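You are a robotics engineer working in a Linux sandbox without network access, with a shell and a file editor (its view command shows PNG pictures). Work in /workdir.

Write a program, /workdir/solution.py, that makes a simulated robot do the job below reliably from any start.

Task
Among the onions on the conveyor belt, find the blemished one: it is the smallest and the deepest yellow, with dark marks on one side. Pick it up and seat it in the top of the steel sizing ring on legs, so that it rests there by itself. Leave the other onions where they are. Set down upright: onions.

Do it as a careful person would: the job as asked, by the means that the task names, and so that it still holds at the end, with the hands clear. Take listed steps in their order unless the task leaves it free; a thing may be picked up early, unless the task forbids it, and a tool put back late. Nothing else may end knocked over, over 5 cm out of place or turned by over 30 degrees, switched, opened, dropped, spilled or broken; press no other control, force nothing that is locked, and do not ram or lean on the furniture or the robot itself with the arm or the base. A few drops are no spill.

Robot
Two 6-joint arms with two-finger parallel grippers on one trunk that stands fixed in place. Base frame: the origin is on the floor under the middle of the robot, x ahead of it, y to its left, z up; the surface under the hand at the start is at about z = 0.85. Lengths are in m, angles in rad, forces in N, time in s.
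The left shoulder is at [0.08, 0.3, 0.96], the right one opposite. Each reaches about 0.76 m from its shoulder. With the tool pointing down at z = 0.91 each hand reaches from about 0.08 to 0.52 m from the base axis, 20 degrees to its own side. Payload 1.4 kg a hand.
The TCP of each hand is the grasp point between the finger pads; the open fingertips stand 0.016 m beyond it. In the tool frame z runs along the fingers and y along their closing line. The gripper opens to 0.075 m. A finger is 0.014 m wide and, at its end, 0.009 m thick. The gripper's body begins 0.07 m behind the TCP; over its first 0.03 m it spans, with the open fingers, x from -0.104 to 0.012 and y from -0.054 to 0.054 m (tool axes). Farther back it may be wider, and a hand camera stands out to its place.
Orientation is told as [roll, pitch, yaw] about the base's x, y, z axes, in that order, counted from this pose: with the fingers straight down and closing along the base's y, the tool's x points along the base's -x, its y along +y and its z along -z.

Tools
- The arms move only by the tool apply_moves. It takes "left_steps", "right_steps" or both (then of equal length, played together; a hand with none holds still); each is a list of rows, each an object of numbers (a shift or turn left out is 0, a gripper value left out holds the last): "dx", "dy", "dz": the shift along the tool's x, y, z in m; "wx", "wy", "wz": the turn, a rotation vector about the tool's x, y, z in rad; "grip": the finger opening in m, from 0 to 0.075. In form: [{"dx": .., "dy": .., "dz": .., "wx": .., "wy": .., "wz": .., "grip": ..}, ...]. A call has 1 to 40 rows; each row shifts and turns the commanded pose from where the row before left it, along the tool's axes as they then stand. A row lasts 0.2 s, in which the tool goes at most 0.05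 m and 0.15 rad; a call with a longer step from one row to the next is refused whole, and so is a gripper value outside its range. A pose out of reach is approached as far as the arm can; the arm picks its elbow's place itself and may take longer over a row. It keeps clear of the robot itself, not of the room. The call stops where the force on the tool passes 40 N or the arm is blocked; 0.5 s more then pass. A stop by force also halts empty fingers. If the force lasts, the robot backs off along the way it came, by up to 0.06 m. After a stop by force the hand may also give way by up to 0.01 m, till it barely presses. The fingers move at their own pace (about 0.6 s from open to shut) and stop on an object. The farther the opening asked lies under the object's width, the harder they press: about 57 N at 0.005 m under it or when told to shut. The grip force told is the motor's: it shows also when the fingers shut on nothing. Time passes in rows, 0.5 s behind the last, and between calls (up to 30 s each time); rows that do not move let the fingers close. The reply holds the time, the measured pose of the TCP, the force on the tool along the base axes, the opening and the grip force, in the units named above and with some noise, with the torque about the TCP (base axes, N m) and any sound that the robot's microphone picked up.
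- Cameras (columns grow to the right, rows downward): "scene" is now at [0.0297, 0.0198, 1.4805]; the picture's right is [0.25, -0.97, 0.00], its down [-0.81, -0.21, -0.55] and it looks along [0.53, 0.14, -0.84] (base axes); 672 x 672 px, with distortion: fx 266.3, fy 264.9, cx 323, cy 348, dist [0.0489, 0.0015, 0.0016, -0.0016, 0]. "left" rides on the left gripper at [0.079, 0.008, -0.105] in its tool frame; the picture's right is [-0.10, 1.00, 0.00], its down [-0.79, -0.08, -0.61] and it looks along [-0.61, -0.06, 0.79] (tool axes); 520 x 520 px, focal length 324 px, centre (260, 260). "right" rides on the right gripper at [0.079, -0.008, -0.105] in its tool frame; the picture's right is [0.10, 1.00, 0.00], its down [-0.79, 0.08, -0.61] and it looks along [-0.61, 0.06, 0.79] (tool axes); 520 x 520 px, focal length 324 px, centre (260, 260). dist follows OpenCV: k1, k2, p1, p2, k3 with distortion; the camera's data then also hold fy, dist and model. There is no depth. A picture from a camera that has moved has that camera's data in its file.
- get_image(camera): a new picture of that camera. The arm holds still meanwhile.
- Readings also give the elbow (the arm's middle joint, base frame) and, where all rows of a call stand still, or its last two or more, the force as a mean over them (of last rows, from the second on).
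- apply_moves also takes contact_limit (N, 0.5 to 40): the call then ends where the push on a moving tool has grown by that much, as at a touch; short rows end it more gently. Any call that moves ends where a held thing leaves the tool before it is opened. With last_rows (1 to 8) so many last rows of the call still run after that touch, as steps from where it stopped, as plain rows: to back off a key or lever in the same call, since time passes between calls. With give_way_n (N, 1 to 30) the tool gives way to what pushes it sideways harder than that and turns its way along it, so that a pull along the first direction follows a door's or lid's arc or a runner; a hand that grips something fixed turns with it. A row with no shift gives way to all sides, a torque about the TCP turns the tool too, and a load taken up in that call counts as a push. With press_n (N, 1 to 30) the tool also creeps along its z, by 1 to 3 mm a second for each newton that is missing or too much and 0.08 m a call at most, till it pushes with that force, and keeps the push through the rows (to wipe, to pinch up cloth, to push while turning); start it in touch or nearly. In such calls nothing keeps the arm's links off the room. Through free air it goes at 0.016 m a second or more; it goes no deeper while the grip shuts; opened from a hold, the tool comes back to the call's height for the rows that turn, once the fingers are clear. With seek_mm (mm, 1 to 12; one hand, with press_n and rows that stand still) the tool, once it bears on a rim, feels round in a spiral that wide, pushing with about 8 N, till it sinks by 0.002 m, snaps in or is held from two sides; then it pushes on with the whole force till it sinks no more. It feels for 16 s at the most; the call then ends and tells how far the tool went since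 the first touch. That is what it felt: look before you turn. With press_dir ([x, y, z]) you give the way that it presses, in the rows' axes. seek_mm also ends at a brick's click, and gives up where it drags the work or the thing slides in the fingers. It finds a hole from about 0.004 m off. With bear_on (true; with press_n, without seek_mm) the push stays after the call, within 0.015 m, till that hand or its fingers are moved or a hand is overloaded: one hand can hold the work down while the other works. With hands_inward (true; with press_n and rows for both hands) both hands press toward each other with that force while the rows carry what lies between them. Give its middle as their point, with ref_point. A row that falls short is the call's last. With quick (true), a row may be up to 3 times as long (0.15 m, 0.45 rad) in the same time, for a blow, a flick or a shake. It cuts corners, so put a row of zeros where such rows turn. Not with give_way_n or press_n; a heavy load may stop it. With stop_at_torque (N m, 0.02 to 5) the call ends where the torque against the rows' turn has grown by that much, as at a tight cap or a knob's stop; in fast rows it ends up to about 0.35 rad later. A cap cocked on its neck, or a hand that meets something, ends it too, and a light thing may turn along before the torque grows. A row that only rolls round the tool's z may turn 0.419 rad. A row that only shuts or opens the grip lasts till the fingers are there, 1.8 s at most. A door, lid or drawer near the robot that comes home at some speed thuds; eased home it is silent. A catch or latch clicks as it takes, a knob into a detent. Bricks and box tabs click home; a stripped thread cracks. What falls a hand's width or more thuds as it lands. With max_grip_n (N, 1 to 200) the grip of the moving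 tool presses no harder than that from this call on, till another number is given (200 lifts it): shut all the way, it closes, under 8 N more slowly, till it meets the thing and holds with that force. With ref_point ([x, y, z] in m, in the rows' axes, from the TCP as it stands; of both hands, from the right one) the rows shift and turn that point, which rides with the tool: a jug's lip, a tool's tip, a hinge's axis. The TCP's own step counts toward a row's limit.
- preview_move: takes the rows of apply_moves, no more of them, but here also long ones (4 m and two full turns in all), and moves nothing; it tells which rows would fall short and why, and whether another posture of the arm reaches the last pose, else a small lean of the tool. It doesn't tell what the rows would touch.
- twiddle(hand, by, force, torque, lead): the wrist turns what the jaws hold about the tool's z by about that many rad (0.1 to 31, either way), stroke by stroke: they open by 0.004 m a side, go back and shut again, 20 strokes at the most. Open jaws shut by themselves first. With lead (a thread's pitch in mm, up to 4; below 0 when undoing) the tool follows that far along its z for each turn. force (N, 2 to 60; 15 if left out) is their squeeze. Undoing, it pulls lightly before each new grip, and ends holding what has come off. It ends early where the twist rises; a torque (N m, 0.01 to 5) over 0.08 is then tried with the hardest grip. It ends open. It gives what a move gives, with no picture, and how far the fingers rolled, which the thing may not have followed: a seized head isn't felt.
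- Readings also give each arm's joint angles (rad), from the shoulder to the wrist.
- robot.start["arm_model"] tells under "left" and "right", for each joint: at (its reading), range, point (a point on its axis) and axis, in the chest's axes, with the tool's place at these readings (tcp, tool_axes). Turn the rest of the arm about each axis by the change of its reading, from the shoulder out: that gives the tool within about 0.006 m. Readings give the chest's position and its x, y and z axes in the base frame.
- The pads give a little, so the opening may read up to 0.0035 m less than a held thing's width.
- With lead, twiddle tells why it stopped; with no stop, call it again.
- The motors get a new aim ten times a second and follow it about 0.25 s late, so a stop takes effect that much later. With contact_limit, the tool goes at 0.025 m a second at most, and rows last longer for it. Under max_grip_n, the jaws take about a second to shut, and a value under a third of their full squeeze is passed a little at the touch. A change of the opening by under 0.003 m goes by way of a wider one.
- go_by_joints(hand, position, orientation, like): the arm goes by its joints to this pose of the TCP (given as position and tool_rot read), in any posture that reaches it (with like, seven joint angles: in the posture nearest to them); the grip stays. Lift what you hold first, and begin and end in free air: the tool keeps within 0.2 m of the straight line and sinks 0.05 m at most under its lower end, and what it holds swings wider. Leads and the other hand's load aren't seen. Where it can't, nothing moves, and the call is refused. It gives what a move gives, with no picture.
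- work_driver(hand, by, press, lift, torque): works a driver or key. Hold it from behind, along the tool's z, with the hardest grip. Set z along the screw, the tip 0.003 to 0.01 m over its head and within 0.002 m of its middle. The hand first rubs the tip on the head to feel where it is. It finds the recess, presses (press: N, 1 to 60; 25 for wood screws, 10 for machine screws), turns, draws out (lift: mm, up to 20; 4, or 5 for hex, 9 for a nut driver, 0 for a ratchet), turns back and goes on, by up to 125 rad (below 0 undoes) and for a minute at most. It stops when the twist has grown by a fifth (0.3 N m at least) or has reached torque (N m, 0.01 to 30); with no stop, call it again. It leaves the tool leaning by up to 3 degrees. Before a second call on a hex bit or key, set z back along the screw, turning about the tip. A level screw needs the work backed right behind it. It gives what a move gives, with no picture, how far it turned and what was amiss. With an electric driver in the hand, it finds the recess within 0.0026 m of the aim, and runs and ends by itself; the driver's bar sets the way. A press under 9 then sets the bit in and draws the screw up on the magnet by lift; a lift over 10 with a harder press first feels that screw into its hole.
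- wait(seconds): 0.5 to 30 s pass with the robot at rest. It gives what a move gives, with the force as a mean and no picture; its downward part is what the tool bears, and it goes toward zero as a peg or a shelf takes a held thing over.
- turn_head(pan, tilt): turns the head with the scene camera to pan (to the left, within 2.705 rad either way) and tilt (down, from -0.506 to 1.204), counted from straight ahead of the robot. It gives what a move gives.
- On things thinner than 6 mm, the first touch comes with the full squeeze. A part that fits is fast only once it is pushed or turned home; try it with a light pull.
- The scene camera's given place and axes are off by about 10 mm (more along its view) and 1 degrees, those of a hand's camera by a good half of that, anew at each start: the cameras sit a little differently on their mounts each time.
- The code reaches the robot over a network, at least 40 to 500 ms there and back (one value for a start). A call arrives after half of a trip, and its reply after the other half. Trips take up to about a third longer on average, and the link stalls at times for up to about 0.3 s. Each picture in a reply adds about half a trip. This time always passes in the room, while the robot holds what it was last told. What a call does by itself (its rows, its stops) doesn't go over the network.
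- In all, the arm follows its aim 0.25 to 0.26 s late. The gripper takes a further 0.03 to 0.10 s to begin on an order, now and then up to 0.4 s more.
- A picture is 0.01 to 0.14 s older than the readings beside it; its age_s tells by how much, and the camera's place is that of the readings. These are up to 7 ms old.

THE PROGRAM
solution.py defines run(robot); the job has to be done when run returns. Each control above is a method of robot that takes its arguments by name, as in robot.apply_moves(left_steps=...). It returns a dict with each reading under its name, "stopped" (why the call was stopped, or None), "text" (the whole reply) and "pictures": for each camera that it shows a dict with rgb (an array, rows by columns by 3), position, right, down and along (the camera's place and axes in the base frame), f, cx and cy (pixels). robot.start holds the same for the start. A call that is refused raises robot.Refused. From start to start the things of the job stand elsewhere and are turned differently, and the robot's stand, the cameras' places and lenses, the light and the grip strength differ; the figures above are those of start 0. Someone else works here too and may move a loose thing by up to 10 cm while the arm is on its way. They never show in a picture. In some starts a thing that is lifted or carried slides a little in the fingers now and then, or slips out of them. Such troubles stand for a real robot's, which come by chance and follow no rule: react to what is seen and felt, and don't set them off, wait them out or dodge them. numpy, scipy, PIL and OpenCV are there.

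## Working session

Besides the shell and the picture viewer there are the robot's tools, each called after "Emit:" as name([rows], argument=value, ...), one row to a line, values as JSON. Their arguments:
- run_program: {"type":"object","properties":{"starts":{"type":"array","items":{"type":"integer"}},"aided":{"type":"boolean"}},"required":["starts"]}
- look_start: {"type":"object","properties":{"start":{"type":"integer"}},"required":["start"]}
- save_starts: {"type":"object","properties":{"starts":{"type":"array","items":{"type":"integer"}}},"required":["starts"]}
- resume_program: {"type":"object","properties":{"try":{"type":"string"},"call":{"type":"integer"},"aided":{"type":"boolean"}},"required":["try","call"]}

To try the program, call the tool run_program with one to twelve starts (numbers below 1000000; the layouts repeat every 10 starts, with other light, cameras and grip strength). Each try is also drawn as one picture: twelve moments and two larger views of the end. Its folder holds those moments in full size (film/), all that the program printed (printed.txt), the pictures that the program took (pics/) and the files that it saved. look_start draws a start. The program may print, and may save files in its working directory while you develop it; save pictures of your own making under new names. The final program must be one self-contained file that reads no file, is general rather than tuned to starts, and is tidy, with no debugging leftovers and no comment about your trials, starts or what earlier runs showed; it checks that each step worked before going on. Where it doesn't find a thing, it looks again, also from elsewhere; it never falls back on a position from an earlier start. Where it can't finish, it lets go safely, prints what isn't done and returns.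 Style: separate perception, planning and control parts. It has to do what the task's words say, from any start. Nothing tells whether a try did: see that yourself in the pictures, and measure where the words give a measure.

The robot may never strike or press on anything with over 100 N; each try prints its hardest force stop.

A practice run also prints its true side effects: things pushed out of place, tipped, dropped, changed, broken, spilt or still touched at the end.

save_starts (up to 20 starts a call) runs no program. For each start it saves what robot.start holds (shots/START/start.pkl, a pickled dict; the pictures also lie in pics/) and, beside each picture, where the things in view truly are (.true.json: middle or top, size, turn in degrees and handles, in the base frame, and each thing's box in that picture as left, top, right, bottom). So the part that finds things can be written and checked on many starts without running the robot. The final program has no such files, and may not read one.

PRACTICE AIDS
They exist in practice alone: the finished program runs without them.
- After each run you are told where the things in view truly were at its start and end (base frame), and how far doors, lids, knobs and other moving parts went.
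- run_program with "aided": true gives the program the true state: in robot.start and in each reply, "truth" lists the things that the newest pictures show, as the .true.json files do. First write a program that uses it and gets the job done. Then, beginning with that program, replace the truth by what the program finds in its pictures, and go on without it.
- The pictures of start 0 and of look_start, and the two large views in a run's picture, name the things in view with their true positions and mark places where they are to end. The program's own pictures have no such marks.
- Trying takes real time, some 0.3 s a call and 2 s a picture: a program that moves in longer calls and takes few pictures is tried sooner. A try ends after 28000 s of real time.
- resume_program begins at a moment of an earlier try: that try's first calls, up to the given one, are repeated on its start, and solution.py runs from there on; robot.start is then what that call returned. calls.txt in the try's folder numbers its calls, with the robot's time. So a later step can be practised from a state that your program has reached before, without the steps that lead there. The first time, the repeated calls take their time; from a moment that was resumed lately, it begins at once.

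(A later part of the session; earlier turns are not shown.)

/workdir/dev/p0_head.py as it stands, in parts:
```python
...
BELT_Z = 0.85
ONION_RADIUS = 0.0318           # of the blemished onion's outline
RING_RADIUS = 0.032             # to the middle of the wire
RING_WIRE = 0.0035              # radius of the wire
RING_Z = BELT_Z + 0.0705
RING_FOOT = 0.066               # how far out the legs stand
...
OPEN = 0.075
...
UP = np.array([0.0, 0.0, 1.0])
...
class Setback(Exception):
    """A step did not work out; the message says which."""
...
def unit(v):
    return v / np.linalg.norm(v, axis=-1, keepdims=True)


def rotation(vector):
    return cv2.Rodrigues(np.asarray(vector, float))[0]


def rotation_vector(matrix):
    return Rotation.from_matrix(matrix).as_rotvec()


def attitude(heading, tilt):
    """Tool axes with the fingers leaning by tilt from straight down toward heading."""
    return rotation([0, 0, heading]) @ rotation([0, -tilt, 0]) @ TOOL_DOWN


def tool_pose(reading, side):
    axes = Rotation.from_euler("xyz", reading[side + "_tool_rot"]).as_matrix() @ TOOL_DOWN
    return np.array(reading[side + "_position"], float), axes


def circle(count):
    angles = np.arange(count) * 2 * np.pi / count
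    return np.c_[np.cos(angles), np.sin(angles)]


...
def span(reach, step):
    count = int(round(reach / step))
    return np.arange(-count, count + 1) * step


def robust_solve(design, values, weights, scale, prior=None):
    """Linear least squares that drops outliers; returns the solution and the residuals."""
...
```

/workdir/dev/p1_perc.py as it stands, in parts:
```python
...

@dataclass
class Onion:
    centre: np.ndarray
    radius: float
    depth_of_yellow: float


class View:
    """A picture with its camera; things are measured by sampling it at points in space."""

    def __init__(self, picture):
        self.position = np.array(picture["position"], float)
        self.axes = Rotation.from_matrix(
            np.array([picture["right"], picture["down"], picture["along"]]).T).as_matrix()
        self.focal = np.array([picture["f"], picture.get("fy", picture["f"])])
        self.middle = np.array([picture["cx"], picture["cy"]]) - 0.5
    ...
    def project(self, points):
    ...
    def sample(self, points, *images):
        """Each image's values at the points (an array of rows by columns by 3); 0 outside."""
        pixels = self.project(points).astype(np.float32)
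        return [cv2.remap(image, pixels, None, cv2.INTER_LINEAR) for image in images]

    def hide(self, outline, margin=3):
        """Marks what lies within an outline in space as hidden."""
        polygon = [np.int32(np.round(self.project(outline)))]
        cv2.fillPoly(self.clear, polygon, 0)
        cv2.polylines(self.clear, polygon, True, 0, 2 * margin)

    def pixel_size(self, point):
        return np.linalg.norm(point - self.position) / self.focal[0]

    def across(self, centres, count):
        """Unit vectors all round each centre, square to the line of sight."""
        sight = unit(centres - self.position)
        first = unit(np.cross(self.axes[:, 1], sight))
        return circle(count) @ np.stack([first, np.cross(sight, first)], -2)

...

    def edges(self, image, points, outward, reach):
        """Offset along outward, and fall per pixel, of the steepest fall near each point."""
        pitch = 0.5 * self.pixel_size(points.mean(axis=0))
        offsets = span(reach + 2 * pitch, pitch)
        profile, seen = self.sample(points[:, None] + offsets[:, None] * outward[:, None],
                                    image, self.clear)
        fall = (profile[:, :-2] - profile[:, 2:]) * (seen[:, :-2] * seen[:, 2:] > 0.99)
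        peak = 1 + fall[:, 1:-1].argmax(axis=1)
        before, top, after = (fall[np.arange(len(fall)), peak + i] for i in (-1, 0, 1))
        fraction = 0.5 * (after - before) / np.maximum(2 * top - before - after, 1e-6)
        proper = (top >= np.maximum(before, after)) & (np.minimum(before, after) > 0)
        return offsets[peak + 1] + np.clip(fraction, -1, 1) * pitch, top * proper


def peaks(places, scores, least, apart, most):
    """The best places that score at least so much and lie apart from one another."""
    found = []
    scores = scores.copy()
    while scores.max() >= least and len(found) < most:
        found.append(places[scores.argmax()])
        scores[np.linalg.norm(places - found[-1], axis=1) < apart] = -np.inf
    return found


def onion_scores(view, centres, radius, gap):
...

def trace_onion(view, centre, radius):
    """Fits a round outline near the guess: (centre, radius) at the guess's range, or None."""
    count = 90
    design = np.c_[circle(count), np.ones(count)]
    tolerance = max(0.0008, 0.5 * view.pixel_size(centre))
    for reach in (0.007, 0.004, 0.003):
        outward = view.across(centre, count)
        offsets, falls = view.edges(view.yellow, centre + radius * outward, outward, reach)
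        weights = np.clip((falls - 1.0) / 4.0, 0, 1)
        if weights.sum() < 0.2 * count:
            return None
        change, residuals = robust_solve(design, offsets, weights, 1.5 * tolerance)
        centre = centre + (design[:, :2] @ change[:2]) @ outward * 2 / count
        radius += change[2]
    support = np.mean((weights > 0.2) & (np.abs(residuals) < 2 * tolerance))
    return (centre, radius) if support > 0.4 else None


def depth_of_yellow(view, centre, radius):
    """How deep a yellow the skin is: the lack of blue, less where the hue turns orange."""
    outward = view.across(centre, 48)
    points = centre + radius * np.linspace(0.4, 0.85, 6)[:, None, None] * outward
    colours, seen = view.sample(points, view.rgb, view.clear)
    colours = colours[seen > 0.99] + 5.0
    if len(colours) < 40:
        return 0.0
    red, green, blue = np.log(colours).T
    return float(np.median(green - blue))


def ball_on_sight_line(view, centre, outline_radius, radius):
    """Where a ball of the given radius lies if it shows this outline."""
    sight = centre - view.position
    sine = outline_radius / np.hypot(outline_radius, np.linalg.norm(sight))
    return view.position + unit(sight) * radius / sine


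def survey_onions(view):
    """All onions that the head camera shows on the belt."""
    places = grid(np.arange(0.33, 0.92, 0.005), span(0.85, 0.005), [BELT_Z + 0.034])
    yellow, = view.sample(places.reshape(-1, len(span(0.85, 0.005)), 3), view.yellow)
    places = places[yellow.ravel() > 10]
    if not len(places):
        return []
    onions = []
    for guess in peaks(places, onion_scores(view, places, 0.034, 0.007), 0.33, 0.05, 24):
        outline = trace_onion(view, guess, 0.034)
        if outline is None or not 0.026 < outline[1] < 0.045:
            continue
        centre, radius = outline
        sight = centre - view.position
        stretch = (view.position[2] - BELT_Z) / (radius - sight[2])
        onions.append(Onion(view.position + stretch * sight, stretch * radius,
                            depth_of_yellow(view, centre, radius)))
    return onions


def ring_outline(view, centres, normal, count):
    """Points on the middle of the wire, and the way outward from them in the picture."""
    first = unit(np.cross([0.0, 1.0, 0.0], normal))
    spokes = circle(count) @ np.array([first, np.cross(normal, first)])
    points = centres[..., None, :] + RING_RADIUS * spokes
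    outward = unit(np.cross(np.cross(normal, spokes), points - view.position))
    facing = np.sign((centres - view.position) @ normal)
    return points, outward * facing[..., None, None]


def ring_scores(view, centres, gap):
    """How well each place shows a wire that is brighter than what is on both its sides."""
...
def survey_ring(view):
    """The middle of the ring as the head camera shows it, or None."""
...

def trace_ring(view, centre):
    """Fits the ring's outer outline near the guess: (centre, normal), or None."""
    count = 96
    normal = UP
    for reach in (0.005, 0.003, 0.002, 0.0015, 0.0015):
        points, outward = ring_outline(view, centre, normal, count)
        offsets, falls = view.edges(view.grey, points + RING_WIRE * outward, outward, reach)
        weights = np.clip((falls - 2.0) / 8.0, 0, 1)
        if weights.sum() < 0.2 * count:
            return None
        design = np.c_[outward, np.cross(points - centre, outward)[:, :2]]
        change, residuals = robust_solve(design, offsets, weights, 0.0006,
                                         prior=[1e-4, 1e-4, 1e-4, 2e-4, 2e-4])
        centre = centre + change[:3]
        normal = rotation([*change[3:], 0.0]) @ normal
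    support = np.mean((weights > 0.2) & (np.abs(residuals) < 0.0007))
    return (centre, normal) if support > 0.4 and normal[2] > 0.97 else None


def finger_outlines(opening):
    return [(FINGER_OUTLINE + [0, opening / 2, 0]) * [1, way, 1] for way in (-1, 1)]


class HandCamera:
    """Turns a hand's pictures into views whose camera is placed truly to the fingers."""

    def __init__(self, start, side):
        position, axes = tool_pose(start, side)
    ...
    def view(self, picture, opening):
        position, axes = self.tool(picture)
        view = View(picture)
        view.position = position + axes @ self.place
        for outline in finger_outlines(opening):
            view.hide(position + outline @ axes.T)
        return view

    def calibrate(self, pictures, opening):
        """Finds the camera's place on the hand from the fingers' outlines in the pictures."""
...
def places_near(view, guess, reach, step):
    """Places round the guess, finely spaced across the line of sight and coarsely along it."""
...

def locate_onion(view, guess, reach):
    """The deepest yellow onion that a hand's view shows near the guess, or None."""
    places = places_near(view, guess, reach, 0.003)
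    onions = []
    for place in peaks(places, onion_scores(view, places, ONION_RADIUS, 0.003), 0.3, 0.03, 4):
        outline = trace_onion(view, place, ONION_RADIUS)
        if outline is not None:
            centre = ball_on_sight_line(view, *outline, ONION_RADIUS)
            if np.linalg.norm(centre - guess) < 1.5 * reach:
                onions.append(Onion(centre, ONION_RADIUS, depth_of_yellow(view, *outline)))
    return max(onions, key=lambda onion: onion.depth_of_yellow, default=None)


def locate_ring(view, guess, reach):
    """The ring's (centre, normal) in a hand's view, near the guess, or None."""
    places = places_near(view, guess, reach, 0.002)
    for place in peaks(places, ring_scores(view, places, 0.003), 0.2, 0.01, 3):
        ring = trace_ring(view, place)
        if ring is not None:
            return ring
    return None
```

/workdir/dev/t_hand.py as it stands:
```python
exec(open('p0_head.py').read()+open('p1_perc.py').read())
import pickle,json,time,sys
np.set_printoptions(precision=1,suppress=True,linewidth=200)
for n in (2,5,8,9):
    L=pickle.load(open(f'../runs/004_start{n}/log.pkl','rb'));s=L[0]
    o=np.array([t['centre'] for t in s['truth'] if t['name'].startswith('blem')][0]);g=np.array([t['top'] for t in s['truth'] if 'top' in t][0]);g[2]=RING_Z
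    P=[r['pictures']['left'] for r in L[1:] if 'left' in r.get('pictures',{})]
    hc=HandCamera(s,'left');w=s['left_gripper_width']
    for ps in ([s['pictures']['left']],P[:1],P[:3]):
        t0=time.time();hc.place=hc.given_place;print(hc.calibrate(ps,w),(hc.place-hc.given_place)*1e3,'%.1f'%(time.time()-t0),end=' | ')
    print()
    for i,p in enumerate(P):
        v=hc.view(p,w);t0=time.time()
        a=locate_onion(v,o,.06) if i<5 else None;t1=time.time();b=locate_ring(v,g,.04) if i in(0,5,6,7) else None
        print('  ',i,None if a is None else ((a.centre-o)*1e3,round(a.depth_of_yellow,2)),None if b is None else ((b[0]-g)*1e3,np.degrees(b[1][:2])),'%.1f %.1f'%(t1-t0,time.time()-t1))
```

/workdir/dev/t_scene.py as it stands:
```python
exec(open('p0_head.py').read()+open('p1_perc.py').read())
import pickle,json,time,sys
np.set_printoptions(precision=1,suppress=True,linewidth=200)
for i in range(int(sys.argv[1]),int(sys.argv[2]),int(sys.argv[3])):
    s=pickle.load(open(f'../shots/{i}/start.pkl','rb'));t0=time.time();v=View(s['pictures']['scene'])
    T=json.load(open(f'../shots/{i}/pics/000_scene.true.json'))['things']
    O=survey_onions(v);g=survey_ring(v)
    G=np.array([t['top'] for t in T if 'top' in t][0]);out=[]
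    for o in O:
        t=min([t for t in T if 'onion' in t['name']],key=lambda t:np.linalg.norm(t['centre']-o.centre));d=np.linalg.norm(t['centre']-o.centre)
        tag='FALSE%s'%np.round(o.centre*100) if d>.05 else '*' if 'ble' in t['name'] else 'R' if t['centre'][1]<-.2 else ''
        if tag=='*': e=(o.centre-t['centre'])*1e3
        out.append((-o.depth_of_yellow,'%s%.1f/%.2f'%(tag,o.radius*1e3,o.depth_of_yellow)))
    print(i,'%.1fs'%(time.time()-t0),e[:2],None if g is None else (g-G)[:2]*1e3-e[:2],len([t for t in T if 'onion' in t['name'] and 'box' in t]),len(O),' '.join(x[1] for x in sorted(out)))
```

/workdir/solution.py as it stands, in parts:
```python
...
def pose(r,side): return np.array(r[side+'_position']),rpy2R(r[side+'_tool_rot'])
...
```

View /workdir/pics/a.png

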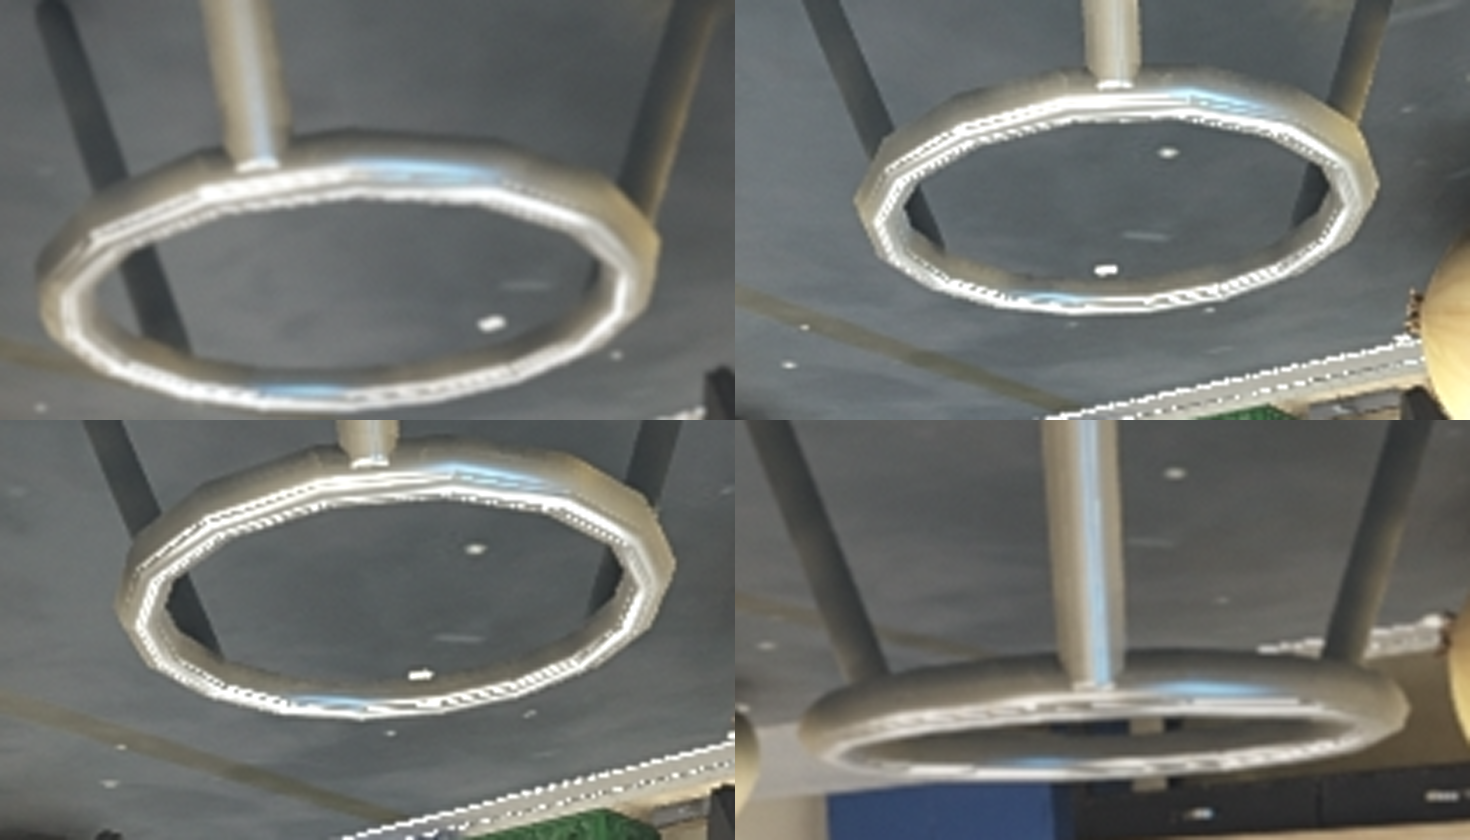

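```bash
cd /workdir/dev; python3 -c "
exec(open('p0_head.py').read()+open('p1_perc.py').read())
import pickle
from PIL import Image
T=[]
for n in (2,5,8,9):
    L=pickle.load(open(f'../runs/004_start{n}/log.pkl','rb'));p=L[-1]['pictures']['scene'];g=np.array([t['top'] for t in L[0]['truth'] if 'top' in t][0])
    u,v=View(p).project(g).astype(int)
    T.append(cv2.resize(p['rgb'][v-70:v+50,u-70:u+50],None,fx=3,fy=3,interpolation=cv2.INTER_CUBIC))
Image.fromarray(np.hstack(T)).save('../pics/a.png')
"
```

```text
(no output)
```

View /workdir/pics/a.png

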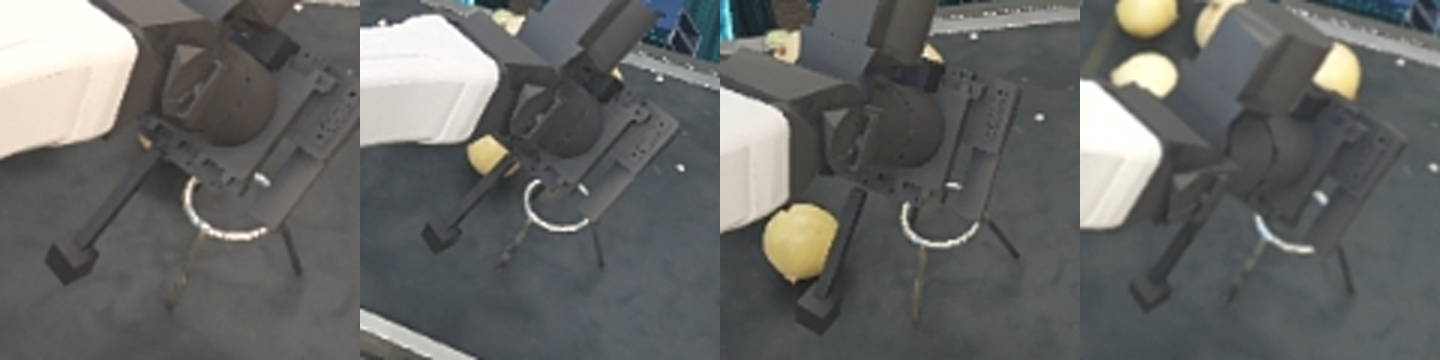

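```bash
cd /workdir/dev; python3 - <<'EOF'
s=open('p1_perc.py').read()
def rep(a,b):
    global s
    assert a in s,a
    s=s.replace(a,b)
i=s.index('    def edges(');j=s.index('def peaks(')
s=s[:i]+'''    def edges(self, image, points, outward, reach, outermost=None):
        """Seeks a fall in value along outward, within reach of each point.

        Takes the steepest fall or, if outermost is given, the last one at least that steep.
        Returns the offsets, the falls per pixel (0 for none) and which points are in sight.
        """
        pitch = 0.5 * self.pixel_size(points.mean(axis=0))
        offsets = span(reach + 2 * pitch, pitch)
        profile, seen = self.sample(points[:, None] + offsets[:, None] * outward[:, None],
                                    image, self.clear)
        seen = seen > 0.99
        fall = (profile[:, :-2] - profile[:, 2:]) * (seen[:, :-2] & seen[:, 2:])
        before, top, after = fall[:, :-2], fall[:, 1:-1], fall[:, 2:]
        crests = top * ((top >= np.maximum(before, after)) & (np.minimum(before, after) > 0))
        merit = crests if outermost is None else (crests > outermost) * (2 + offsets[2:-2])
        best = np.arange(len(fall)), merit.argmax(axis=1)
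        bend = np.maximum(2 * top - before - after, 1e-6)
        fraction = np.clip(0.5 * (after - before) / bend, -1, 1)
        return (offsets[2:-2][best[1]] + fraction[best] * pitch, crests[best],
                seen[:, len(offsets) // 2])


'''+s[j:]
i=s.index('def trace_onion(');j=s.index('def ball_on_sight_line(')
s=s[:i]+'''def trace_onion(view, centre, radius):
    """Fits a round outline near the guess, at the guess's range; an Onion or None."""
    count = 90
    design = np.c_[circle(count), np.ones(count)]
    tolerance = max(0.002, view.pixel_size(centre))
    for reach in (0.007, 0.005, 0.004):
        outward = view.across(centre, count)
        offsets, falls, seen = view.edges(view.yellow, centre + radius * outward, outward, reach)
        weights = np.clip((falls - 1.5) / 3.0, 0, 1)
        if weights.sum() < 0.25 * count:
            return None
        change, residuals = robust_solve(design, offsets, weights, 1.5 * tolerance)
        centre = centre + (design[:, :2] @ change[:2]) @ outward * 2 / count
        radius += change[2]
    support = weights @ (np.abs(residuals) < tolerance) / max(seen.sum(), 0.6 * count)
    return Onion(centre, radius, depth_of_yellow(view, centre, radius), support)


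def depth_of_yellow(view, centre, radius):
    """How deep a yellow the skin is: the logarithm of green over blue."""
    points = centre + radius * np.linspace(0.4, 0.85, 6)[:, None, None] * view.across(centre, 48)
    colours, seen = view.sample(points, view.rgb, view.clear)
    colours = colours[seen > 0.99] + 5.0
    return float(np.median(np.log(colours[:, 1] / colours[:, 2]))) if len(colours) else 0.0


def lies_on_belt(view, onion):
    """Whether the thing stands out from a dark ground on most sides."""
    outward = view.across(onion.centre, 48)
    (skin, ground), = view.sample(
        onion.centre + onion.radius * np.array([0.6 * outward, 1.35 * outward]), view.grey)
    return np.mean(ground < 0.55 * np.median(skin)) > 0.45


'''+s[j:]
i=s.index('def ball_on_sight_line(');j=s.index('def survey_onions(')
s=s[:i]+s[j:]
i=s.index('        outline = trace_onion(view, guess, 0.034)');j=s.index('def ring_outline(')
s=s[:i]+'''        onion = trace_onion(view, guess, 0.034)
        if onion and onion.support > 0.4 and lies_on_belt(view, onion):
            sight = onion.centre - view.position
            stretch = (view.position[2] - BELT_Z) / (onion.radius - sight[2])
            onion.centre, onion.radius = view.position + stretch * sight, stretch * onion.radius
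            if 0.026 < onion.radius < 0.045:
                onions.append(onion)
    return onions


'''+s[j:]
rep('''    depth_of_yellow: float
''','''    depth_of_yellow: float
    support: float              # share of the outline that the picture bears out
''')
i=s.index('def locate_onion(');j=s.index('def locate_ring(')
s=s[:i]+'''def locate_onion(view, guess, reach):
    """The deepest yellow onion that a hand's view shows near the guess, or None."""
    places = places_near(view, guess, reach, 0.003)
    traced = [trace_onion(view, place, ONION_RADIUS) for place in
              peaks(places, onion_scores(view, places, ONION_RADIUS, 0.003), 0.3, 0.02, 8)]
    onions = []
    for onion in sorted(filter(None, traced), key=lambda onion: -onion.support):
        sight = onion.centre - view.position
        sine = onion.radius / np.hypot(onion.radius, np.linalg.norm(sight))
        onion.centre = view.position + unit(sight) * ONION_RADIUS / sine
        onion.radius = ONION_RADIUS
        apart = all(np.linalg.norm(unit(sight) - unit(other.centre - view.position)) > sine
                    for other in onions)
        if apart and onion.support > 0.5 and np.linalg.norm(onion.centre - guess) < 1.5 * reach:
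            onions.append(onion)
    return max(onions, key=lambda onion: onion.depth_of_yellow, default=None)


'''+s[j:]
i=s.index('def trace_ring(');j=s.index('def finger_outlines(')
s=s[:i]+'''def trace_ring(view, centre):
    """Fits the ring's outline near the guess: (centre, normal, support), or None.

    It goes by the outer edge and by the lit part of the inner one.  The steel is
    brighter or warmer than the belt.
    """
    count = 96
    normal = UP
    steel = view.grey + 2 * view.yellow
    for reach in (0.004, 0.003, 0.002, 0.0015, 0.0015):
        points, outward = ring_outline(view, centre, normal, count)
        lit = outward @ normal < -0.5
        points, outward = np.r_[points, points[lit]], np.r_[outward, -outward[lit]]
        offsets, falls, seen = view.edges(steel, points + RING_WIRE * outward, outward, reach, 4.0)
        weights = np.clip((falls - 3.0) / 8.0, 0, 1)
        if weights.sum() < 0.2 * count:
            return None
        design = np.c_[outward, np.cross(points - centre, outward)[:, :2]]
        change, residuals = robust_solve(design, offsets, weights, 0.0008,
                                         prior=[1e-4, 1e-4, 1e-4, 2e-4, 2e-4])
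        centre = centre + change[:3]
        normal = rotation([*change[3:], 0.0]) @ normal
    support = np.sum((weights > 0) & (np.abs(residuals) < 0.0007)) / max(seen.sum(), 0.6 * count)
    return Ring(centre, normal, support)


'''+s[j:]
rep('(centre, normal, support), or None.','a Ring or None.')
rep('''class View:''','''@dataclass
class Ring:
    centre: np.ndarray
    normal: np.ndarray
    support: float


class View:''')
i=s.index('def locate_ring(')
s=s[:i]+'''def locate_ring(view, guess, reach):
    """The ring as a hand's view shows it near the guess, or None."""
    places = places_near(view, guess, reach, 0.002)
    starts = peaks(places, ring_scores(view, places, 0.003), 0.15, 0.008, 5)
    rings = [ring for ring in (trace_ring(view, place) for place in [guess, *starts])
             if ring and ring.support > 0.5 and ring.normal[2] > 0.97
             and np.linalg.norm(ring.centre - guess) < 1.5 * reach]
    return max(rings, key=lambda ring: ring.support, default=None)


'''
open('p1_perc.py','w').write(s)
EOF
sed -i 's/((a.centre-o)\*1e3,round(a.depth_of_yellow,2))/((a.centre-o)*1e3,round(a.depth_of_yellow,2),round(float(a.support),2))/; s/((b\[0\]-g)\*1e3,np.degrees(b\[1\]\[:2\]))/((b.centre-g)*1e3,np.degrees(b.normal[:2]),round(float(b.support),2))/; s/for ps in (\[s.*:$/for ps in (P[:1],):/' t_hand.py; python3 t_hand.py; python3 t_scene.py 0 40 1 | grep -c FALSE;  python3 t_scene.py 0 40 1 | grep FALSE
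```

```text
True [-7.3  1.1  6.7] 0.7 | 
   0 None None 0.4 0.7
   1 (array([ 71.1, -12. ,  31.1]), 0.29, 0.75) None 0.4 0.0
   2 (array([-3.2,  0.9,  9.6]), 0.33, 0.92) None 0.4 0.0
   3 (array([-2.7,  0.7,  7.9]), 0.37, 0.89) None 0.4 0.0
   4 (array([-3.1, -0.5,  8.4]), 0.41, 0.87) None 0.4 0.0
   5 None (array([ 4.9, -6.6,  1. ]), array([-1.1,  1.2]), 0.93) 0.0 0.8
   6 None (array([ 4.1, -6.2,  2.6]), array([-1. ,  0.9]), 0.76) 0.0 0.8
   7 None (array([ 3.9, -6. ,  3. ]), array([-1. ,  0.8]), 0.76) 0.0 0.8
True [  4.3   2.7 -11.6] 0.8 | 
   0 (array([-3.9, -5.3, -4.3]), 0.28, 0.66) (array([-26. ,  42.7,  21.7]), array([ 3.5, -4.1]), 0.52) 0.4 0.7
   1 (array([ 2.2, -2.4, -0.9]), 0.29, 0.96) None 0.3 0.0
   2 (array([ 0.5, -1.7,  0.6]), 0.32, 0.98) None 0.3 0.0
   3 (array([ 1.2, -1.5,  0. ]), 0.36, 0.93) None 0.4 0.0
   4 (array([ 1.9, -1.8,  0.4]), 0.38, 0.87) None 0.4 0.0
   5 None (array([ 8.7, -2. , -5.1]), array([-1.2,  0.2]), 0.92) 0.0 0.8
   6 None (array([ 7.6, -2.1, -2.7]), array([-0.8, -0.9]), 0.79) 0.0 0.8
   7 None (array([ 7.8, -2.7, -2.1]), array([-0.4, -0.5]), 0.8) 0.0 0.8
True [-0.5 -2.1 -6.3] 0.5 | 
   0 (array([-12.5,  -1.5,   0.1]), 0.32, 0.94) None 0.4 0.8
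   1 (array([-4.7, -1. ,  1.5]), 0.37, 1.0) None 0.4 0.0
   2 (array([-1.6, -1.2,  0.1]), 0.4, 0.99) None 0.4 0.0
   3 (array([-0.7, -0.8,  0. ]), 0.42, 0.99) None 0.4 0.0
   4 (array([-1. , -1.4,  0.8]), 0.44, 0.99) None 0.4 0.0
   5 None (array([ 5.6, -2.7, -5.1]), array([ 0.5, -0.4]), 0.94) 0.0 0.8
   6 None (array([ 5.4, -2.7, -3.5]), array([-0.3, -0.2]), 0.81) 0.0 0.7
   7 None (array([ 5.4, -3. , -2.5]), array([ 0.1, -0.3]), 0.8) 0.0 0.8
True [7.9 1.3 3.5] 0.5 | 
   0 (array([28. , -0.5, 10.2]), 0.3, 0.56) None 0.4 0.8
   1 (array([7.5, 3. , 7.1]), 0.36, 0.95) None 0.4 0.0
   2 (array([3.1, 2.1, 8.3]), 0.41, 0.99) None 0.4 0.0
   3 (array([3.5, 0.9, 7.1]), 0.44, 0.86) None 0.4 0.0
   4 (array([ 4. , -0.2,  8.2]), 0.44, 0.78) None 0.4 0.0
   5 None (array([ 8.7, -3.8,  3.2]), array([-3. , -1.1]), 0.84) 0.0 0.8
   6 None (array([24. , 18.9, 44.2]), array([-0.2, -1. ]), 0.6) 0.0 0.9
   7 None (array([ 8.1, -3.3,  8. ]), array([ 1.1, -4.2]), 0.76) 0.0 0.9
5
6 1.2s [16.2 10.7] [ 0.3 -3.7] 6 6 *33.7/0.29 R35.7/0.25 FALSE[79.  3. 89.]36.7/0.23 R34.4/0.19 34.7/0.17 35.1/0.16
16 1.4s [12.5  2.1] [-0.5 -0.6] 6 6 *33.0/0.30 R36.0/0.25 FALSE[78.  2. 89.]36.3/0.24 R34.0/0.19 34.1/0.18 34.4/0.17
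26 1.2s [ 8.3 -3.1] [-0.3  0.1] 6 6 *33.0/0.28 R35.9/0.23 FALSE[77.  1. 89.]36.4/0.22 R34.1/0.18 34.4/0.17 34.6/0.16
33 1.2s [ 35.2 -12.2] [-3.2 -4.3] 6 6 *33.9/0.29 38.2/0.23 FALSE[ 76. -39.  88.]34.9/0.19 FALSE[ 62. -38.  88.]31.8/0.18 36.5/0.17 36.2/0.17
36 1.1s [14.  -1.4] [1.5 0.4] 6 6 *32.8/0.26 R35.1/0.22 FALSE[78.  2. 89.]36.0/0.19 R33.8/0.15 34.2/0.14 34.4/0.13
```

```bash
cd /workdir/dev; cat > p2_plan.py <<'EOF'
# ---------------------------------------------------------------- planning

CARRY_Z = BELT_Z + 0.14         # hand and load pass over everything on the belt
GRASP_POINT = np.array([-0.003, 0.0, 0.004])    # the onion's middle, in the tool frame
SEAT_HEIGHT = 0.0155            # of the seated onion's middle over the wire's
HAND_BOXES = np.array([         # the open hand in its tool frame: two corners each
    *[[[low_x, way * OPEN / 2, low_z], [high_x, way * (OPEN / 2 + thick), high_z]]
      for way in (-1, 1) for low_x, high_x, thick, low_z, high_z in (
          (-0.015, 0.007, 0.009, -0.012, 0.016), (-0.035, 0.008, 0.016, -0.035, -0.012),
          (-0.060, 0.010, 0.028, -0.070, -0.035))],
    [[-0.104, -0.066, -0.100], [0.012, 0.066, -0.070]],     # body
    [[-0.090, -0.045, -0.240], [0.000, 0.045, -0.100]],     # motor and wrist
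    [[0.000, -0.015, -0.135], [0.075, 0.015, -0.108]],      # camera's stalk
    [[0.073, -0.020, -0.125], [0.097, 0.020, -0.101]]])     # camera


class Kinematics:
    """Tells which poses an arm reaches with its elbow still a little bent."""

    ELBOW = 2
    LEAST_ELBOW = 0.55

    def __init__(self, start, side):
        model = start["arm_model"][side]
        used = [i for i, axis in enumerate(model["axis"]) if np.linalg.norm(axis) > 0.5]
        chest, origin = np.array(start["chest axes"]), np.array(start["chest position"])
        self.rest = np.array(model["at"])[used]
        self.limits = np.array(model["range"])[used] + [0.05, -0.05]
        self.limits[self.ELBOW, 0] = self.LEAST_ELBOW
        self.points = np.array(model["point"])[used] @ chest + origin
        self.axes = unit(np.array(model["axis"])[used] @ chest)
        self.tcp = np.array(model["tcp"]) @ chest + origin
        self.tool = Rotation.from_matrix((np.array(model["tool_axes"]) @ chest).T).as_matrix()

    def heading_to(self, place):
        return np.arctan2(place[1] - self.points[0, 1], place[0] - self.points[0, 0])

    def reaches(self, position, axes):
        angles = self.rest
        for _ in range(30):
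            tcp, tool, jacobian = self._forward(angles)
            error = np.r_[position - tcp, 0.2 * rotation_vector(axes @ tool.T)]
            if np.linalg.norm(error) < 3e-4:
                return True
            step = np.linalg.solve(jacobian.T @ jacobian + 1e-5 * np.eye(6), jacobian.T @ error)
            angles = np.clip(angles + step * min(1, 0.4 / np.abs(step).max()), *self.limits.T)
        return False

    def _forward(self, angles):
        turn, shift, points, axes = np.eye(3), np.zeros(3), [], []
        for point, axis, change in zip(self.points, self.axes, angles - self.rest):
            points.append(turn @ point + shift)
            axes.append(turn @ axis)
            turn = turn @ rotation(axis * change)
            shift = points[-1] - turn @ point
        tcp = turn @ self.tcp + shift
        jacobian = np.c_[np.cross(axes, tcp - np.array(points)), 0.2 * np.array(axes)].T
        return tcp, turn @ self.tool, jacobian


@dataclass
class Plan:
    side: str
    tilt: float                 # the same at belt and ring, so that the onion stays upright
    pick_heading: float
    place_heading: float
    cost: float


def choose_blemished(onions):
    """The smallest and deepest yellow onion, or None if none stands out that way."""
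    if len(onions) < 2:
        return None
    best, second = sorted(onions, key=lambda onion: 10 * onion.radius - onion.depth_of_yellow)[:2]
    usual = np.median([onion.depth_of_yellow for onion in onions if onion is not best])
    stands_out = best.depth_of_yellow > max(1.2 * usual, second.depth_of_yellow)
    return best if stands_out and best.radius < ONION_RADIUS + 0.0035 else None


def onion_balls(onions):
    """Obstacles, as rows of x, y, z and radius; the margin covers necks and roots."""
    return np.array([[*onion.centre, onion.radius + 0.003] for onion in onions]).reshape(-1, 4)


def ring_balls(centre):
    """The ring and the cone that its legs stand in, as obstacles."""
    return np.array([[*(centre[:2] + radius * spoke), z, 0.005] for spoke in circle(24)
                     for radius, z in np.linspace([RING_RADIUS, RING_Z], [RING_FOOT, BELT_Z], 5)])


def way_back(heading, tilt):
    """The direction in which the hand leaves the grasp, and from which it comes."""
    return -attitude(heading, 0.55 * tilt)[:, 2]


def clearance(positions, axes, balls):
    """The least gap between the open hand at these places and the obstacles or the belt."""
    low, high = HAND_BOXES.min(axis=1), HAND_BOXES.max(axis=1)
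    lowest = np.minimum(low * axes[2], high * axes[2]).sum(axis=1).min()
    local = ((balls[:, :3] - positions[:, None]) @ axes)[:, :, None]
    gaps = np.linalg.norm(local - np.clip(local, low, high), axis=-1) - balls[:, 3:]
    return min(gaps.min(initial=1.0), positions[:, 2].min() + lowest - BELT_Z + 0.008)


def best_heading(arm, centre, tilt, balls, leave):
    """The cheapest (cost, heading) that brings the hand to an onion at centre, or None."""
    options = []
    for swing in span(np.radians(50), np.radians(5)):
        heading = arm.heading_to(centre) + swing
        axes, back = attitude(heading, tilt), leave(heading, tilt)
        rises = np.linspace(0, CARRY_Z - centre[2], 8)
        path = centre - axes @ GRASP_POINT + np.outer(rises / back[2], back)
        gap = clearance(path, axes, balls)
        if gap > -0.004:
            options.append((np.exp(-gap / 0.008) + 0.15 * swing ** 2, heading, path, axes))
    for cost, heading, path, axes in sorted(options, key=lambda option: option[0]):
        if arm.reaches(path[0], axes) and arm.reaches(path[-1], axes):
            return cost, heading
    return None


def plan_seating(arm, ring, tilt, others):
    return best_heading(arm, ring + SEAT_HEIGHT * UP, tilt, onion_balls(others), lambda *_: UP)


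def make_plan(arms, target, others, ring):
    """The hand, tilt and headings with the most room at the belt and at the ring, or None."""
    balls = np.r_[onion_balls(others), ring_balls(ring)]
    plans = []
    for side, arm in arms.items():
        for tilt in np.radians(np.arange(30, 70, 2)):
            if not arm.reaches(target.centre - [0.01, 0, 0],
                               attitude(arm.heading_to(target.centre), tilt)):
                continue
            pick = best_heading(arm, target.centre, tilt, balls, way_back)
            place = pick and plan_seating(arm, ring, tilt, others)
            if place:
                cost = pick[0] + place[0] + (tilt - np.radians(40)) ** 2
                plans.append(Plan(side, tilt, pick[1], place[1], cost))
    return min(plans, key=lambda plan: plan.cost, default=None)


def lookout_pose(arm, place):
    """A pose high over the belt from which the hand's camera has the place in mid-picture."""
    heading = arm.heading_to(place)
    ahead = np.array([np.cos(heading), np.sin(heading), 0.0])
    for short, tilt in ((0.10, 0.5), (0.13, 0.5), (0.16, 0.55), (0.19, 0.6), (0.22, 0.7)):
        position, axes = np.r_[place[:2], CARRY_Z] - short * ahead, attitude(heading, tilt)
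        if arm.reaches(position, axes):
            break
    return position, axes


def parking_pose(side):
    """Up and back, clear of the belt and of the head camera's view."""
    way = 1 if side == "left" else -1
    return np.array([0.28, way * 0.42, CARRY_Z + 0.02]), attitude(way * 0.5, 0.3)


EOF
cat > p3_ctrl.py <<'EOF'
# ----------------------------------------------------------------- control

GRIP_FORCE = 30.0


class Hand:
    """One arm with its gripper and camera.

    The joints are soft, so the tool rests up to a centimetre off its command.
    Coarse moves therefore aim the command, fine ones the measured pose.
    """

    def __init__(self, robot, side):
        self.robot, self.side = robot, side
        self.camera = HandCamera(robot.start, side)
        self.calibrated = False
        self._read(robot.start)
        self.command = self.position, self.axes

    def _read(self, reading):
        self.position, self.axes = tool_pose(reading, self.side)
        self.opening = reading[self.side + "_gripper_width"]

    def _play(self, rows, **options):
        for first in range(0, len(rows), 40):
            try:
                reading = self.robot.apply_moves(
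                    **{self.side + "_steps": rows[first:first + 40]}, **options)
            except self.robot.Refused as refusal:
                self.command = self.position, self.axes
                raise Setback(f"a move was refused: {refusal}") from refusal
            self._read(reading)
            if reading["stopped"]:
                self.command = self.position, self.axes
                raise Setback(f"a move was stopped: {reading['stopped']}")

    def travel(self, *poses, stride=0.03):
        """Takes the command in straight lines through the poses (position, axes)."""
        rows = []
        for goal, goal_axes in poses:
            position, axes = self.command
            turn = rotation_vector(axes.T @ goal_axes)
            count = 1 + int(max(np.linalg.norm(goal - position) / stride,
                                np.linalg.norm(turn) / 0.1))
            for _ in range(count):
                step = np.r_[(goal - position) @ axes, turn] / count
                rows.append(dict(zip(("dx", "dy", "dz", "wx", "wy", "wz"), map(float, step))))
                axes = axes @ rotation(turn / count)
            self.command = goal, goal_axes
        self._play(rows)

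    def shift(self, way, stride=0.008):
        """Moves the tool on by so much from where it is."""
        self.travel((self.command[0] + way, self.command[1]), stride=stride)

    def rise(self, direction=UP, stride=0.015):
        """Goes to carrying height along a direction."""
        missing = CARRY_Z - self.position[2]
        if missing > 0.015:
            self.shift(direction / direction[2] * (CARRY_Z - self.command[0][2]), stride)

    def park(self):
        self.rise(stride=0.03)
        self.travel(parking_pose(self.side), stride=0.04)

    def grip(self, opening):
        self._play([{"grip": opening}, {}], max_grip_n=GRIP_FORCE)

    def holds_onion(self):
        return 1.5 * ONION_RADIUS < self.opening < OPEN - 0.003

    def look(self):
        picture = self.robot.get_image(camera=self.side)["pictures"][self.side]
        if not self.calibrated and self.opening > OPEN - 0.002:
            self.calibrated = self.camera.calibrate(
                [self.robot.start["pictures"][self.side], picture], self.opening)
        self.position, self.axes = self.camera.tool(picture)
        return self.camera.view(picture, self.opening)

    def to_tool(self, point):
        return (point - self.position) @ self.axes

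    def from_tool(self, point):
        return self.position + self.axes @ point


class Job:
    """The steps of the job; each checks its result and raises Setback if that is amiss."""

    ATTEMPTS = 6

    def __init__(self, robot):
        self.robot = robot
        self.hands = {side: Hand(robot, side) for side in ("left", "right")}
        self.arms = {side: Kinematics(robot.start, side) for side in self.hands}
        self.hand = None
        self.target, self.others, self.ring = None, [], None
        self.plan = None
        self.held = GRASP_POINT     # the onion's middle in the tool frame
        self.offset = np.zeros(3)   # from the head camera's places to the hand's

    def run(self):
        for hand in self.hands.values():
            hand.park()
        self.survey()
        self.plan = make_plan(self.arms, self.target, self.others, self.ring)
        trace("plan", self.plan)
        self.hand = self.hands[self.plan.side]
        self.pick()
        self.seat()
        self.hand.park()
        self.robot.get_image(camera="scene")

    def head_views(self):
        for pan, tilt in ((0.0, 0.85), (0.4, 0.8), (-0.4, 0.8)):
            self.robot.turn_head(pan=pan, tilt=tilt)
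            yield View(self.robot.get_image(camera="scene")["pictures"]["scene"])

    def survey(self):
        for view in self.head_views():
            onions = survey_onions(view)
            self.target, self.ring = choose_blemished(onions), survey_ring(view)
            if self.target is not None and self.ring is not None:
                self.others = [onion for onion in onions if onion is not self.target]
                return
        raise Setback("the blemished onion or the ring is not in sight")

    def find_target(self, guess, reach):
        onion = locate_onion(self.hand.look(), guess, reach)
        if onion is None:
            raise Setback("the onion is no longer where it was")
        trace("onion", onion.centre, self.hand.to_tool(onion.centre) * 1e3, onion.depth_of_yellow, onion.support)
        return onion.centre

    def pick(self):
        hand, plan = self.hand, self.plan
        hand.travel(lookout_pose(self.arms[plan.side], self.target.centre))
        centre = self.find_target(self.target.centre, 0.06)
        axes, back = attitude(plan.pick_heading, plan.tilt), way_back(plan.pick_heading, plan.tilt)
        hand.travel((centre - axes @ GRASP_POINT + 0.095 * back / back[2], axes))
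        centre = self.find_target(centre, 0.035)
        for distance in (0.06, 0.03, 0.01):
            hand.shift(centre + distance * back - hand.from_tool(GRASP_POINT))
            centre = self.find_target(centre, 0.02)
        for _ in range(5):
            if np.all(np.abs(hand.to_tool(centre) - GRASP_POINT) < [0.003, 0.002, 0.003]):
                break
            hand.shift(centre - hand.from_tool(GRASP_POINT))
            centre = self.find_target(centre, 0.015)
        self.offset = centre - self.target.centre
        self.held = hand.to_tool(centre)
        hand.grip(0.0)
        if not hand.holds_onion():
            raise Setback("the fingers did not close on the onion")
        self.watch_load()
        hand.rise(back)
        self.watch_load()

    def watch_load(self):
        """Looks where the onion sits in the fingers; returns the view with it masked out."""
        hand = self.hand
        view = hand.look()
        onion = locate_onion(view, hand.from_tool(self.held), 0.015)
        if onion is None or not hand.holds_onion():
            raise Setback("the onion has left the fingers")
        self.held = hand.to_tool(onion.centre)
        trace("held", self.held * 1e3, hand.opening, onion.support, onion.centre)
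        view.hide(onion.centre + 1.06 * ONION_RADIUS * view.across(onion.centre, 32))
        return view

    def seat(self):
        hand, plan = self.hand, self.plan
        centre = self.ring + self.offset
        axes = attitude(plan.place_heading, plan.tilt)
        hand.travel((np.r_[centre[:2], CARRY_Z] - axes @ self.held, axes), stride=0.02)
        for height, reach in ((0.03, 0.03), (0.015, 0.008), (0.006, 0.008)):
            ring = locate_ring(self.watch_load(), centre, reach)
            if ring is not None:
                centre = ring.centre
                trace("ring", centre, np.degrees(ring.normal[:2]), ring.support)
            elif reach > 0.02:
                raise Setback("the ring is no longer where it was")
            trace("gap", (hand.from_tool(self.held) - centre) * 1e3)
            hand.shift(centre + (SEAT_HEIGHT + height) * UP - hand.from_tool(self.held))
        for _ in range(3):
            self.watch_load()
            trace("gap", (hand.from_tool(self.held) - centre) * 1e3)
            hand.shift(centre + (SEAT_HEIGHT - 0.002) * UP - hand.from_tool(self.held))
        self.watch_load()
        trace("gap", (hand.from_tool(self.held) - centre) * 1e3)
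        hand.grip(OPEN)
        self.find_target(centre + SEAT_HEIGHT * UP, 0.015)
        hand.rise(stride=0.008)
        self.find_target(centre + SEAT_HEIGHT * UP, 0.015)


def run(robot):
    Job(robot).run()
EOF
cat > p9_dev.py <<'EOF'


# ---- development harness
import pickle, traceback
LOG=[];TR=[]
def trace(*a):
    t=' '.join(np.array2string(np.asarray(x),precision=1 if np.abs(x).max()>2 else 4,suppress_small=True) if isinstance(x,np.ndarray) else '%.3f'%x if isinstance(x,float) else str(x) for x in a)
    TR.append('[%d] %s'%(len(LOG)-1,t))
class Proxy:
    def __init__(s,r):
        s.r=r;s.start=r.start;s.Refused=r.Refused;LOG.append(('start',{},r.start))
    def __getattr__(s,n):
        f=getattr(s.r,n)
        def g(**k):
            x=f(**k);LOG.append((n,k,x))
            if x.get('stopped'): trace('STOP',x['stopped'])
            if 'truth' in x and 'pictures' in x and x['pictures']:
                b=[t for t in x['truth'] if t['name'].startswith('blem')]
                if b: trace('      truth',b[0]['centre'],'yaw',b[0]['yaw'],'tilt',b[0]['tilt'])
            return x
        return g
_run=run
def run(robot):
    try: _run(Proxy(robot))
    except Exception: print(traceback.format_exc()[-600:])
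    pickle.dump(LOG,open('log.pkl','wb'));open('trace.txt','w').write('\n'.join(TR)+'\n')
EOF
cat > mk.sh <<'EOF'
cd /workdir/dev; cat p0_head.py p1_perc.py p2_plan.py p3_ctrl.py p9_dev.py > ../solution.py
EOF
cat > t_plan.py <<'EOF'
exec(open('p0_head.py').read()+open('p1_perc.py').read()+open('p2_plan.py').read())
import pickle,time
for i in range(10):
    s=pickle.load(open(f'../shots/{i}/start.pkl','rb'));v=View(s['pictures']['scene'])
    O=survey_onions(v);g=survey_ring(v);t=choose_blemished(O);oth=[o for o in O if o is not t];arms={h:Kinematics(s,h) for h in('left','right')}
    t0=time.time();p=make_plan(arms,t,oth,g);a=arms[p.side]
    ax=attitude(p.pick_heading,p.tilt);path=t.centre-ax@GRASP_POINT+np.outer(np.linspace(0,.1,10),way_back(p.pick_heading,p.tilt))
    print(i,p.side,np.round(np.degrees([p.tilt,p.pick_heading-a.heading_to(t.centre),p.place_heading-a.heading_to(g)])),round(p.cost,2),round(clearance(path,ax,np.r_[onion_balls(oth),ring_balls(g)]),4),'%.1fs'%(time.time()-t0))
EOF
python3 t_plan.py; sh mk.sh
```

```text
0 left [ 48. -30.   0.] 0.12 0.023 1.1s
1 left [32. 30.  0.] 0.49 0.0068 1.0s
2 left [ 52. -35.   0.] 0.63 0.0051 1.7s
3 left [48. 20.  0.] 0.57 0.0051 1.4s
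4 left [ 44. -45.   0.] 0.22 0.0171 1.8s
5 left [30. 30.  0.] 0.18 0.0175 0.8s
6 left [50. 20.  0.] 0.5 0.0064 0.8s
7 left [42. 25.  0.] 0.57 0.0049 1.2s
8 left [ 42. -35.   0.] 0.14 0.0199 1.4s
9 left [58. -5.  0.] 0.61 0.0054 1.0s
```

Emit:
run_program(starts=[8,3,9], aided=true)

```text
start 8: the program ran to its end; ended at 34 s after 20 calls; force stops 0; side effects: onion is still touched; picture: runs/005_start8/film.png
truly, at the start (base frame, m): blemished onion middle [0.531, 0.12, 0.882], turned 78.0 degrees; small sizing ring top [0.51, 0.0, 0.915], turned 0.0 degrees; onion middle [0.574, -0.34, 0.883], turned 0.0 degrees; onion middle [0.628, 0.17, 0.885], turned 0.0 degrees; small sizing ring middle [0.511, -0.014, 0.886], turned 0.0 degrees; onion middle [0.716, -0.354, 0.886], turned 0.0 degrees; onion middle [0.759, 0.123, 0.881], turned 0.0 degrees; onion middle [0.715, 0.024, 0.887], turned 0.0 degrees
truly, at the end (base frame, m): blemished onion middle [0.53, 0.119, 0.882], turned 78.0 degrees; small sizing ring top [0.51, 0.0, 0.915], turned 0.0 degrees; onion middle [0.628, 0.17, 0.885], turned 0.0 degrees; small sizing ring middle [0.511, -0.014, 0.886], turned 0.0 degrees; onion middle [0.715, 0.024, 0.887], turned 0.0 degrees; onion middle [0.759, 0.123, 0.881], turned 0.0 degrees; onion middle [0.574, -0.34, 0.883], turned 0.0 degrees; onion middle [0.708, -0.433, 0.881], turned 0.0 degrees
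Traceback (most recent call last):
  File "solution.py", line 797, in run
    try: _run(Proxy(robot))
         ~~~~^^^^^^^^^^^^^^
  File "solution.py", line 773, in run
    Job(robot).run()
    ~~~~~~~~~~~~~~^^
  File "solution.py", line 684, in run
    self.pick()
    ~~~~~~~~~^^
  File "solution.py", line 730, in pick
    self.watch_load()
    ~~~~~~~~~~~~~~~^^
  File "solution.py", line 740, in watch_load
    raise Setback("the onion has left the fingers")
<run_path>.Setback: the onion has left the fingers

start 3: the program ran to its end; ended at 26 s after 18 calls; force stops 0; side effects: none; picture: runs/005_start3/film.png
truly, at the start (base frame, m): blemished onion middle [0.618, 0.083, 0.882], turned -8.0 degrees; small sizing ring top [0.51, 0.0, 0.915], turned 0.0 degrees; onion middle [0.574, -0.34, 0.883], turned 0.0 degrees; onion middle [0.628, 0.17, 0.885], turned 0.0 degrees; small sizing ring middle [0.511, -0.014, 0.886], turned 0.0 degrees; onion middle [0.716, -0.354, 0.886], turned 0.0 degrees; onion middle [0.708, -0.433, 0.881], turned 0.0 degrees; onion middle [0.759, 0.123, 0.881], turned 0.0 degrees; onion middle [0.715, 0.024, 0.887], turned 0.0 degrees
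truly, at the end (base frame, m): blemished onion middle [0.618, 0.083, 0.882], turned -8.0 degrees; small sizing ring top [0.51, 0.0, 0.915], turned 0.0 degrees; onion middle [0.628, 0.17, 0.885], turned 0.0 degrees; onion middle [0.715, 0.024, 0.887], turned 0.0 degrees; small sizing ring middle [0.511, -0.014, 0.886], turned 0.0 degrees; onion middle [0.759, 0.123, 0.881], turned 0.0 degrees; onion middle [0.574, -0.34, 0.883], turned 0.0 degrees; onion middle [0.716, -0.354, 0.886], turned 0.0 degrees; onion middle [0.708, -0.433, 0.881], turned 0.0 degrees
Traceback (most recent call last):
  File "solution.py", line 797, in run
    try: _run(Proxy(robot))
         ~~~~^^^^^^^^^^^^^^
  File "solution.py", line 773, in run
    Job(robot).run()
    ~~~~~~~~~~~~~~^^
  File "solution.py", line 684, in run
    self.pick()
    ~~~~~~~~~^^
  File "solution.py", line 724, in pick
    centre = self.find_target(centre, 0.015)
  File "solution.py", line 706, in find_target
    raise Setback("the onion is no longer where it was")
<run_path>.Setback: the onion is no longer where it was

start 9: the program ran to its end; ended at 24 s after 16 calls; force stops 0; side effects: none; picture: runs/005_start9/film.png
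truly, at the start (base frame, m): blemished onion middle [0.75, 0.263, 0.882], turned -151.0 degrees; small sizing ring top [0.51, 0.05, 0.915], turned 0.0 degrees; onion middle [0.574, -0.29, 0.883], turned 0.0 degrees; onion middle [0.628, 0.22, 0.885], turned 0.0 degrees; small sizing ring middle [0.511, 0.036, 0.886], turned 0.0 degrees; onion middle [0.716, -0.304, 0.886], turned 0.0 degrees; onion middle [0.708, -0.383, 0.881], turned 0.0 degrees; onion middle [0.759, 0.173, 0.881], turned 0.0 degrees; onion middle [0.715, 0.074, 0.887], turned 0.0 degrees
truly, at the end (base frame, m): blemished onion middle [0.75, 0.264, 0.882], turned -150.0 degrees; small sizing ring top [0.51, 0.05, 0.915], turned 0.0 degrees; onion middle [0.759, 0.173, 0.881], turned 0.0 degrees; onion middle [0.628, 0.22, 0.885], turned 0.0 degrees; onion middle [0.715, 0.074, 0.887], turned 0.0 degrees; small sizing ring middle [0.511, 0.036, 0.886], turned 0.0 degrees; onion middle [0.574, -0.29, 0.883], turned 0.0 degrees; onion middle [0.708, -0.383, 0.881], turned 0.0 degrees
Traceback (most recent call last):
  File "solution.py", line 797, in run
    try: _run(Proxy(robot))
         ~~~~^^^^^^^^^^^^^^
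  File "solution.py", line 773, in run
    Job(robot).run()
    ~~~~~~~~~~~~~~^^
  File "solution.py", line 684, in run
    self.pick()
    ~~~~~~~~~^^
  File "solution.py", line 719, in pick
    centre = self.find_target(centre, 0.02)
  File "solution.py", line 706, in find_target
    raise Setback("the onion is no longer where it was")
<run_path>.Setback: the onion is no longer where it was
```

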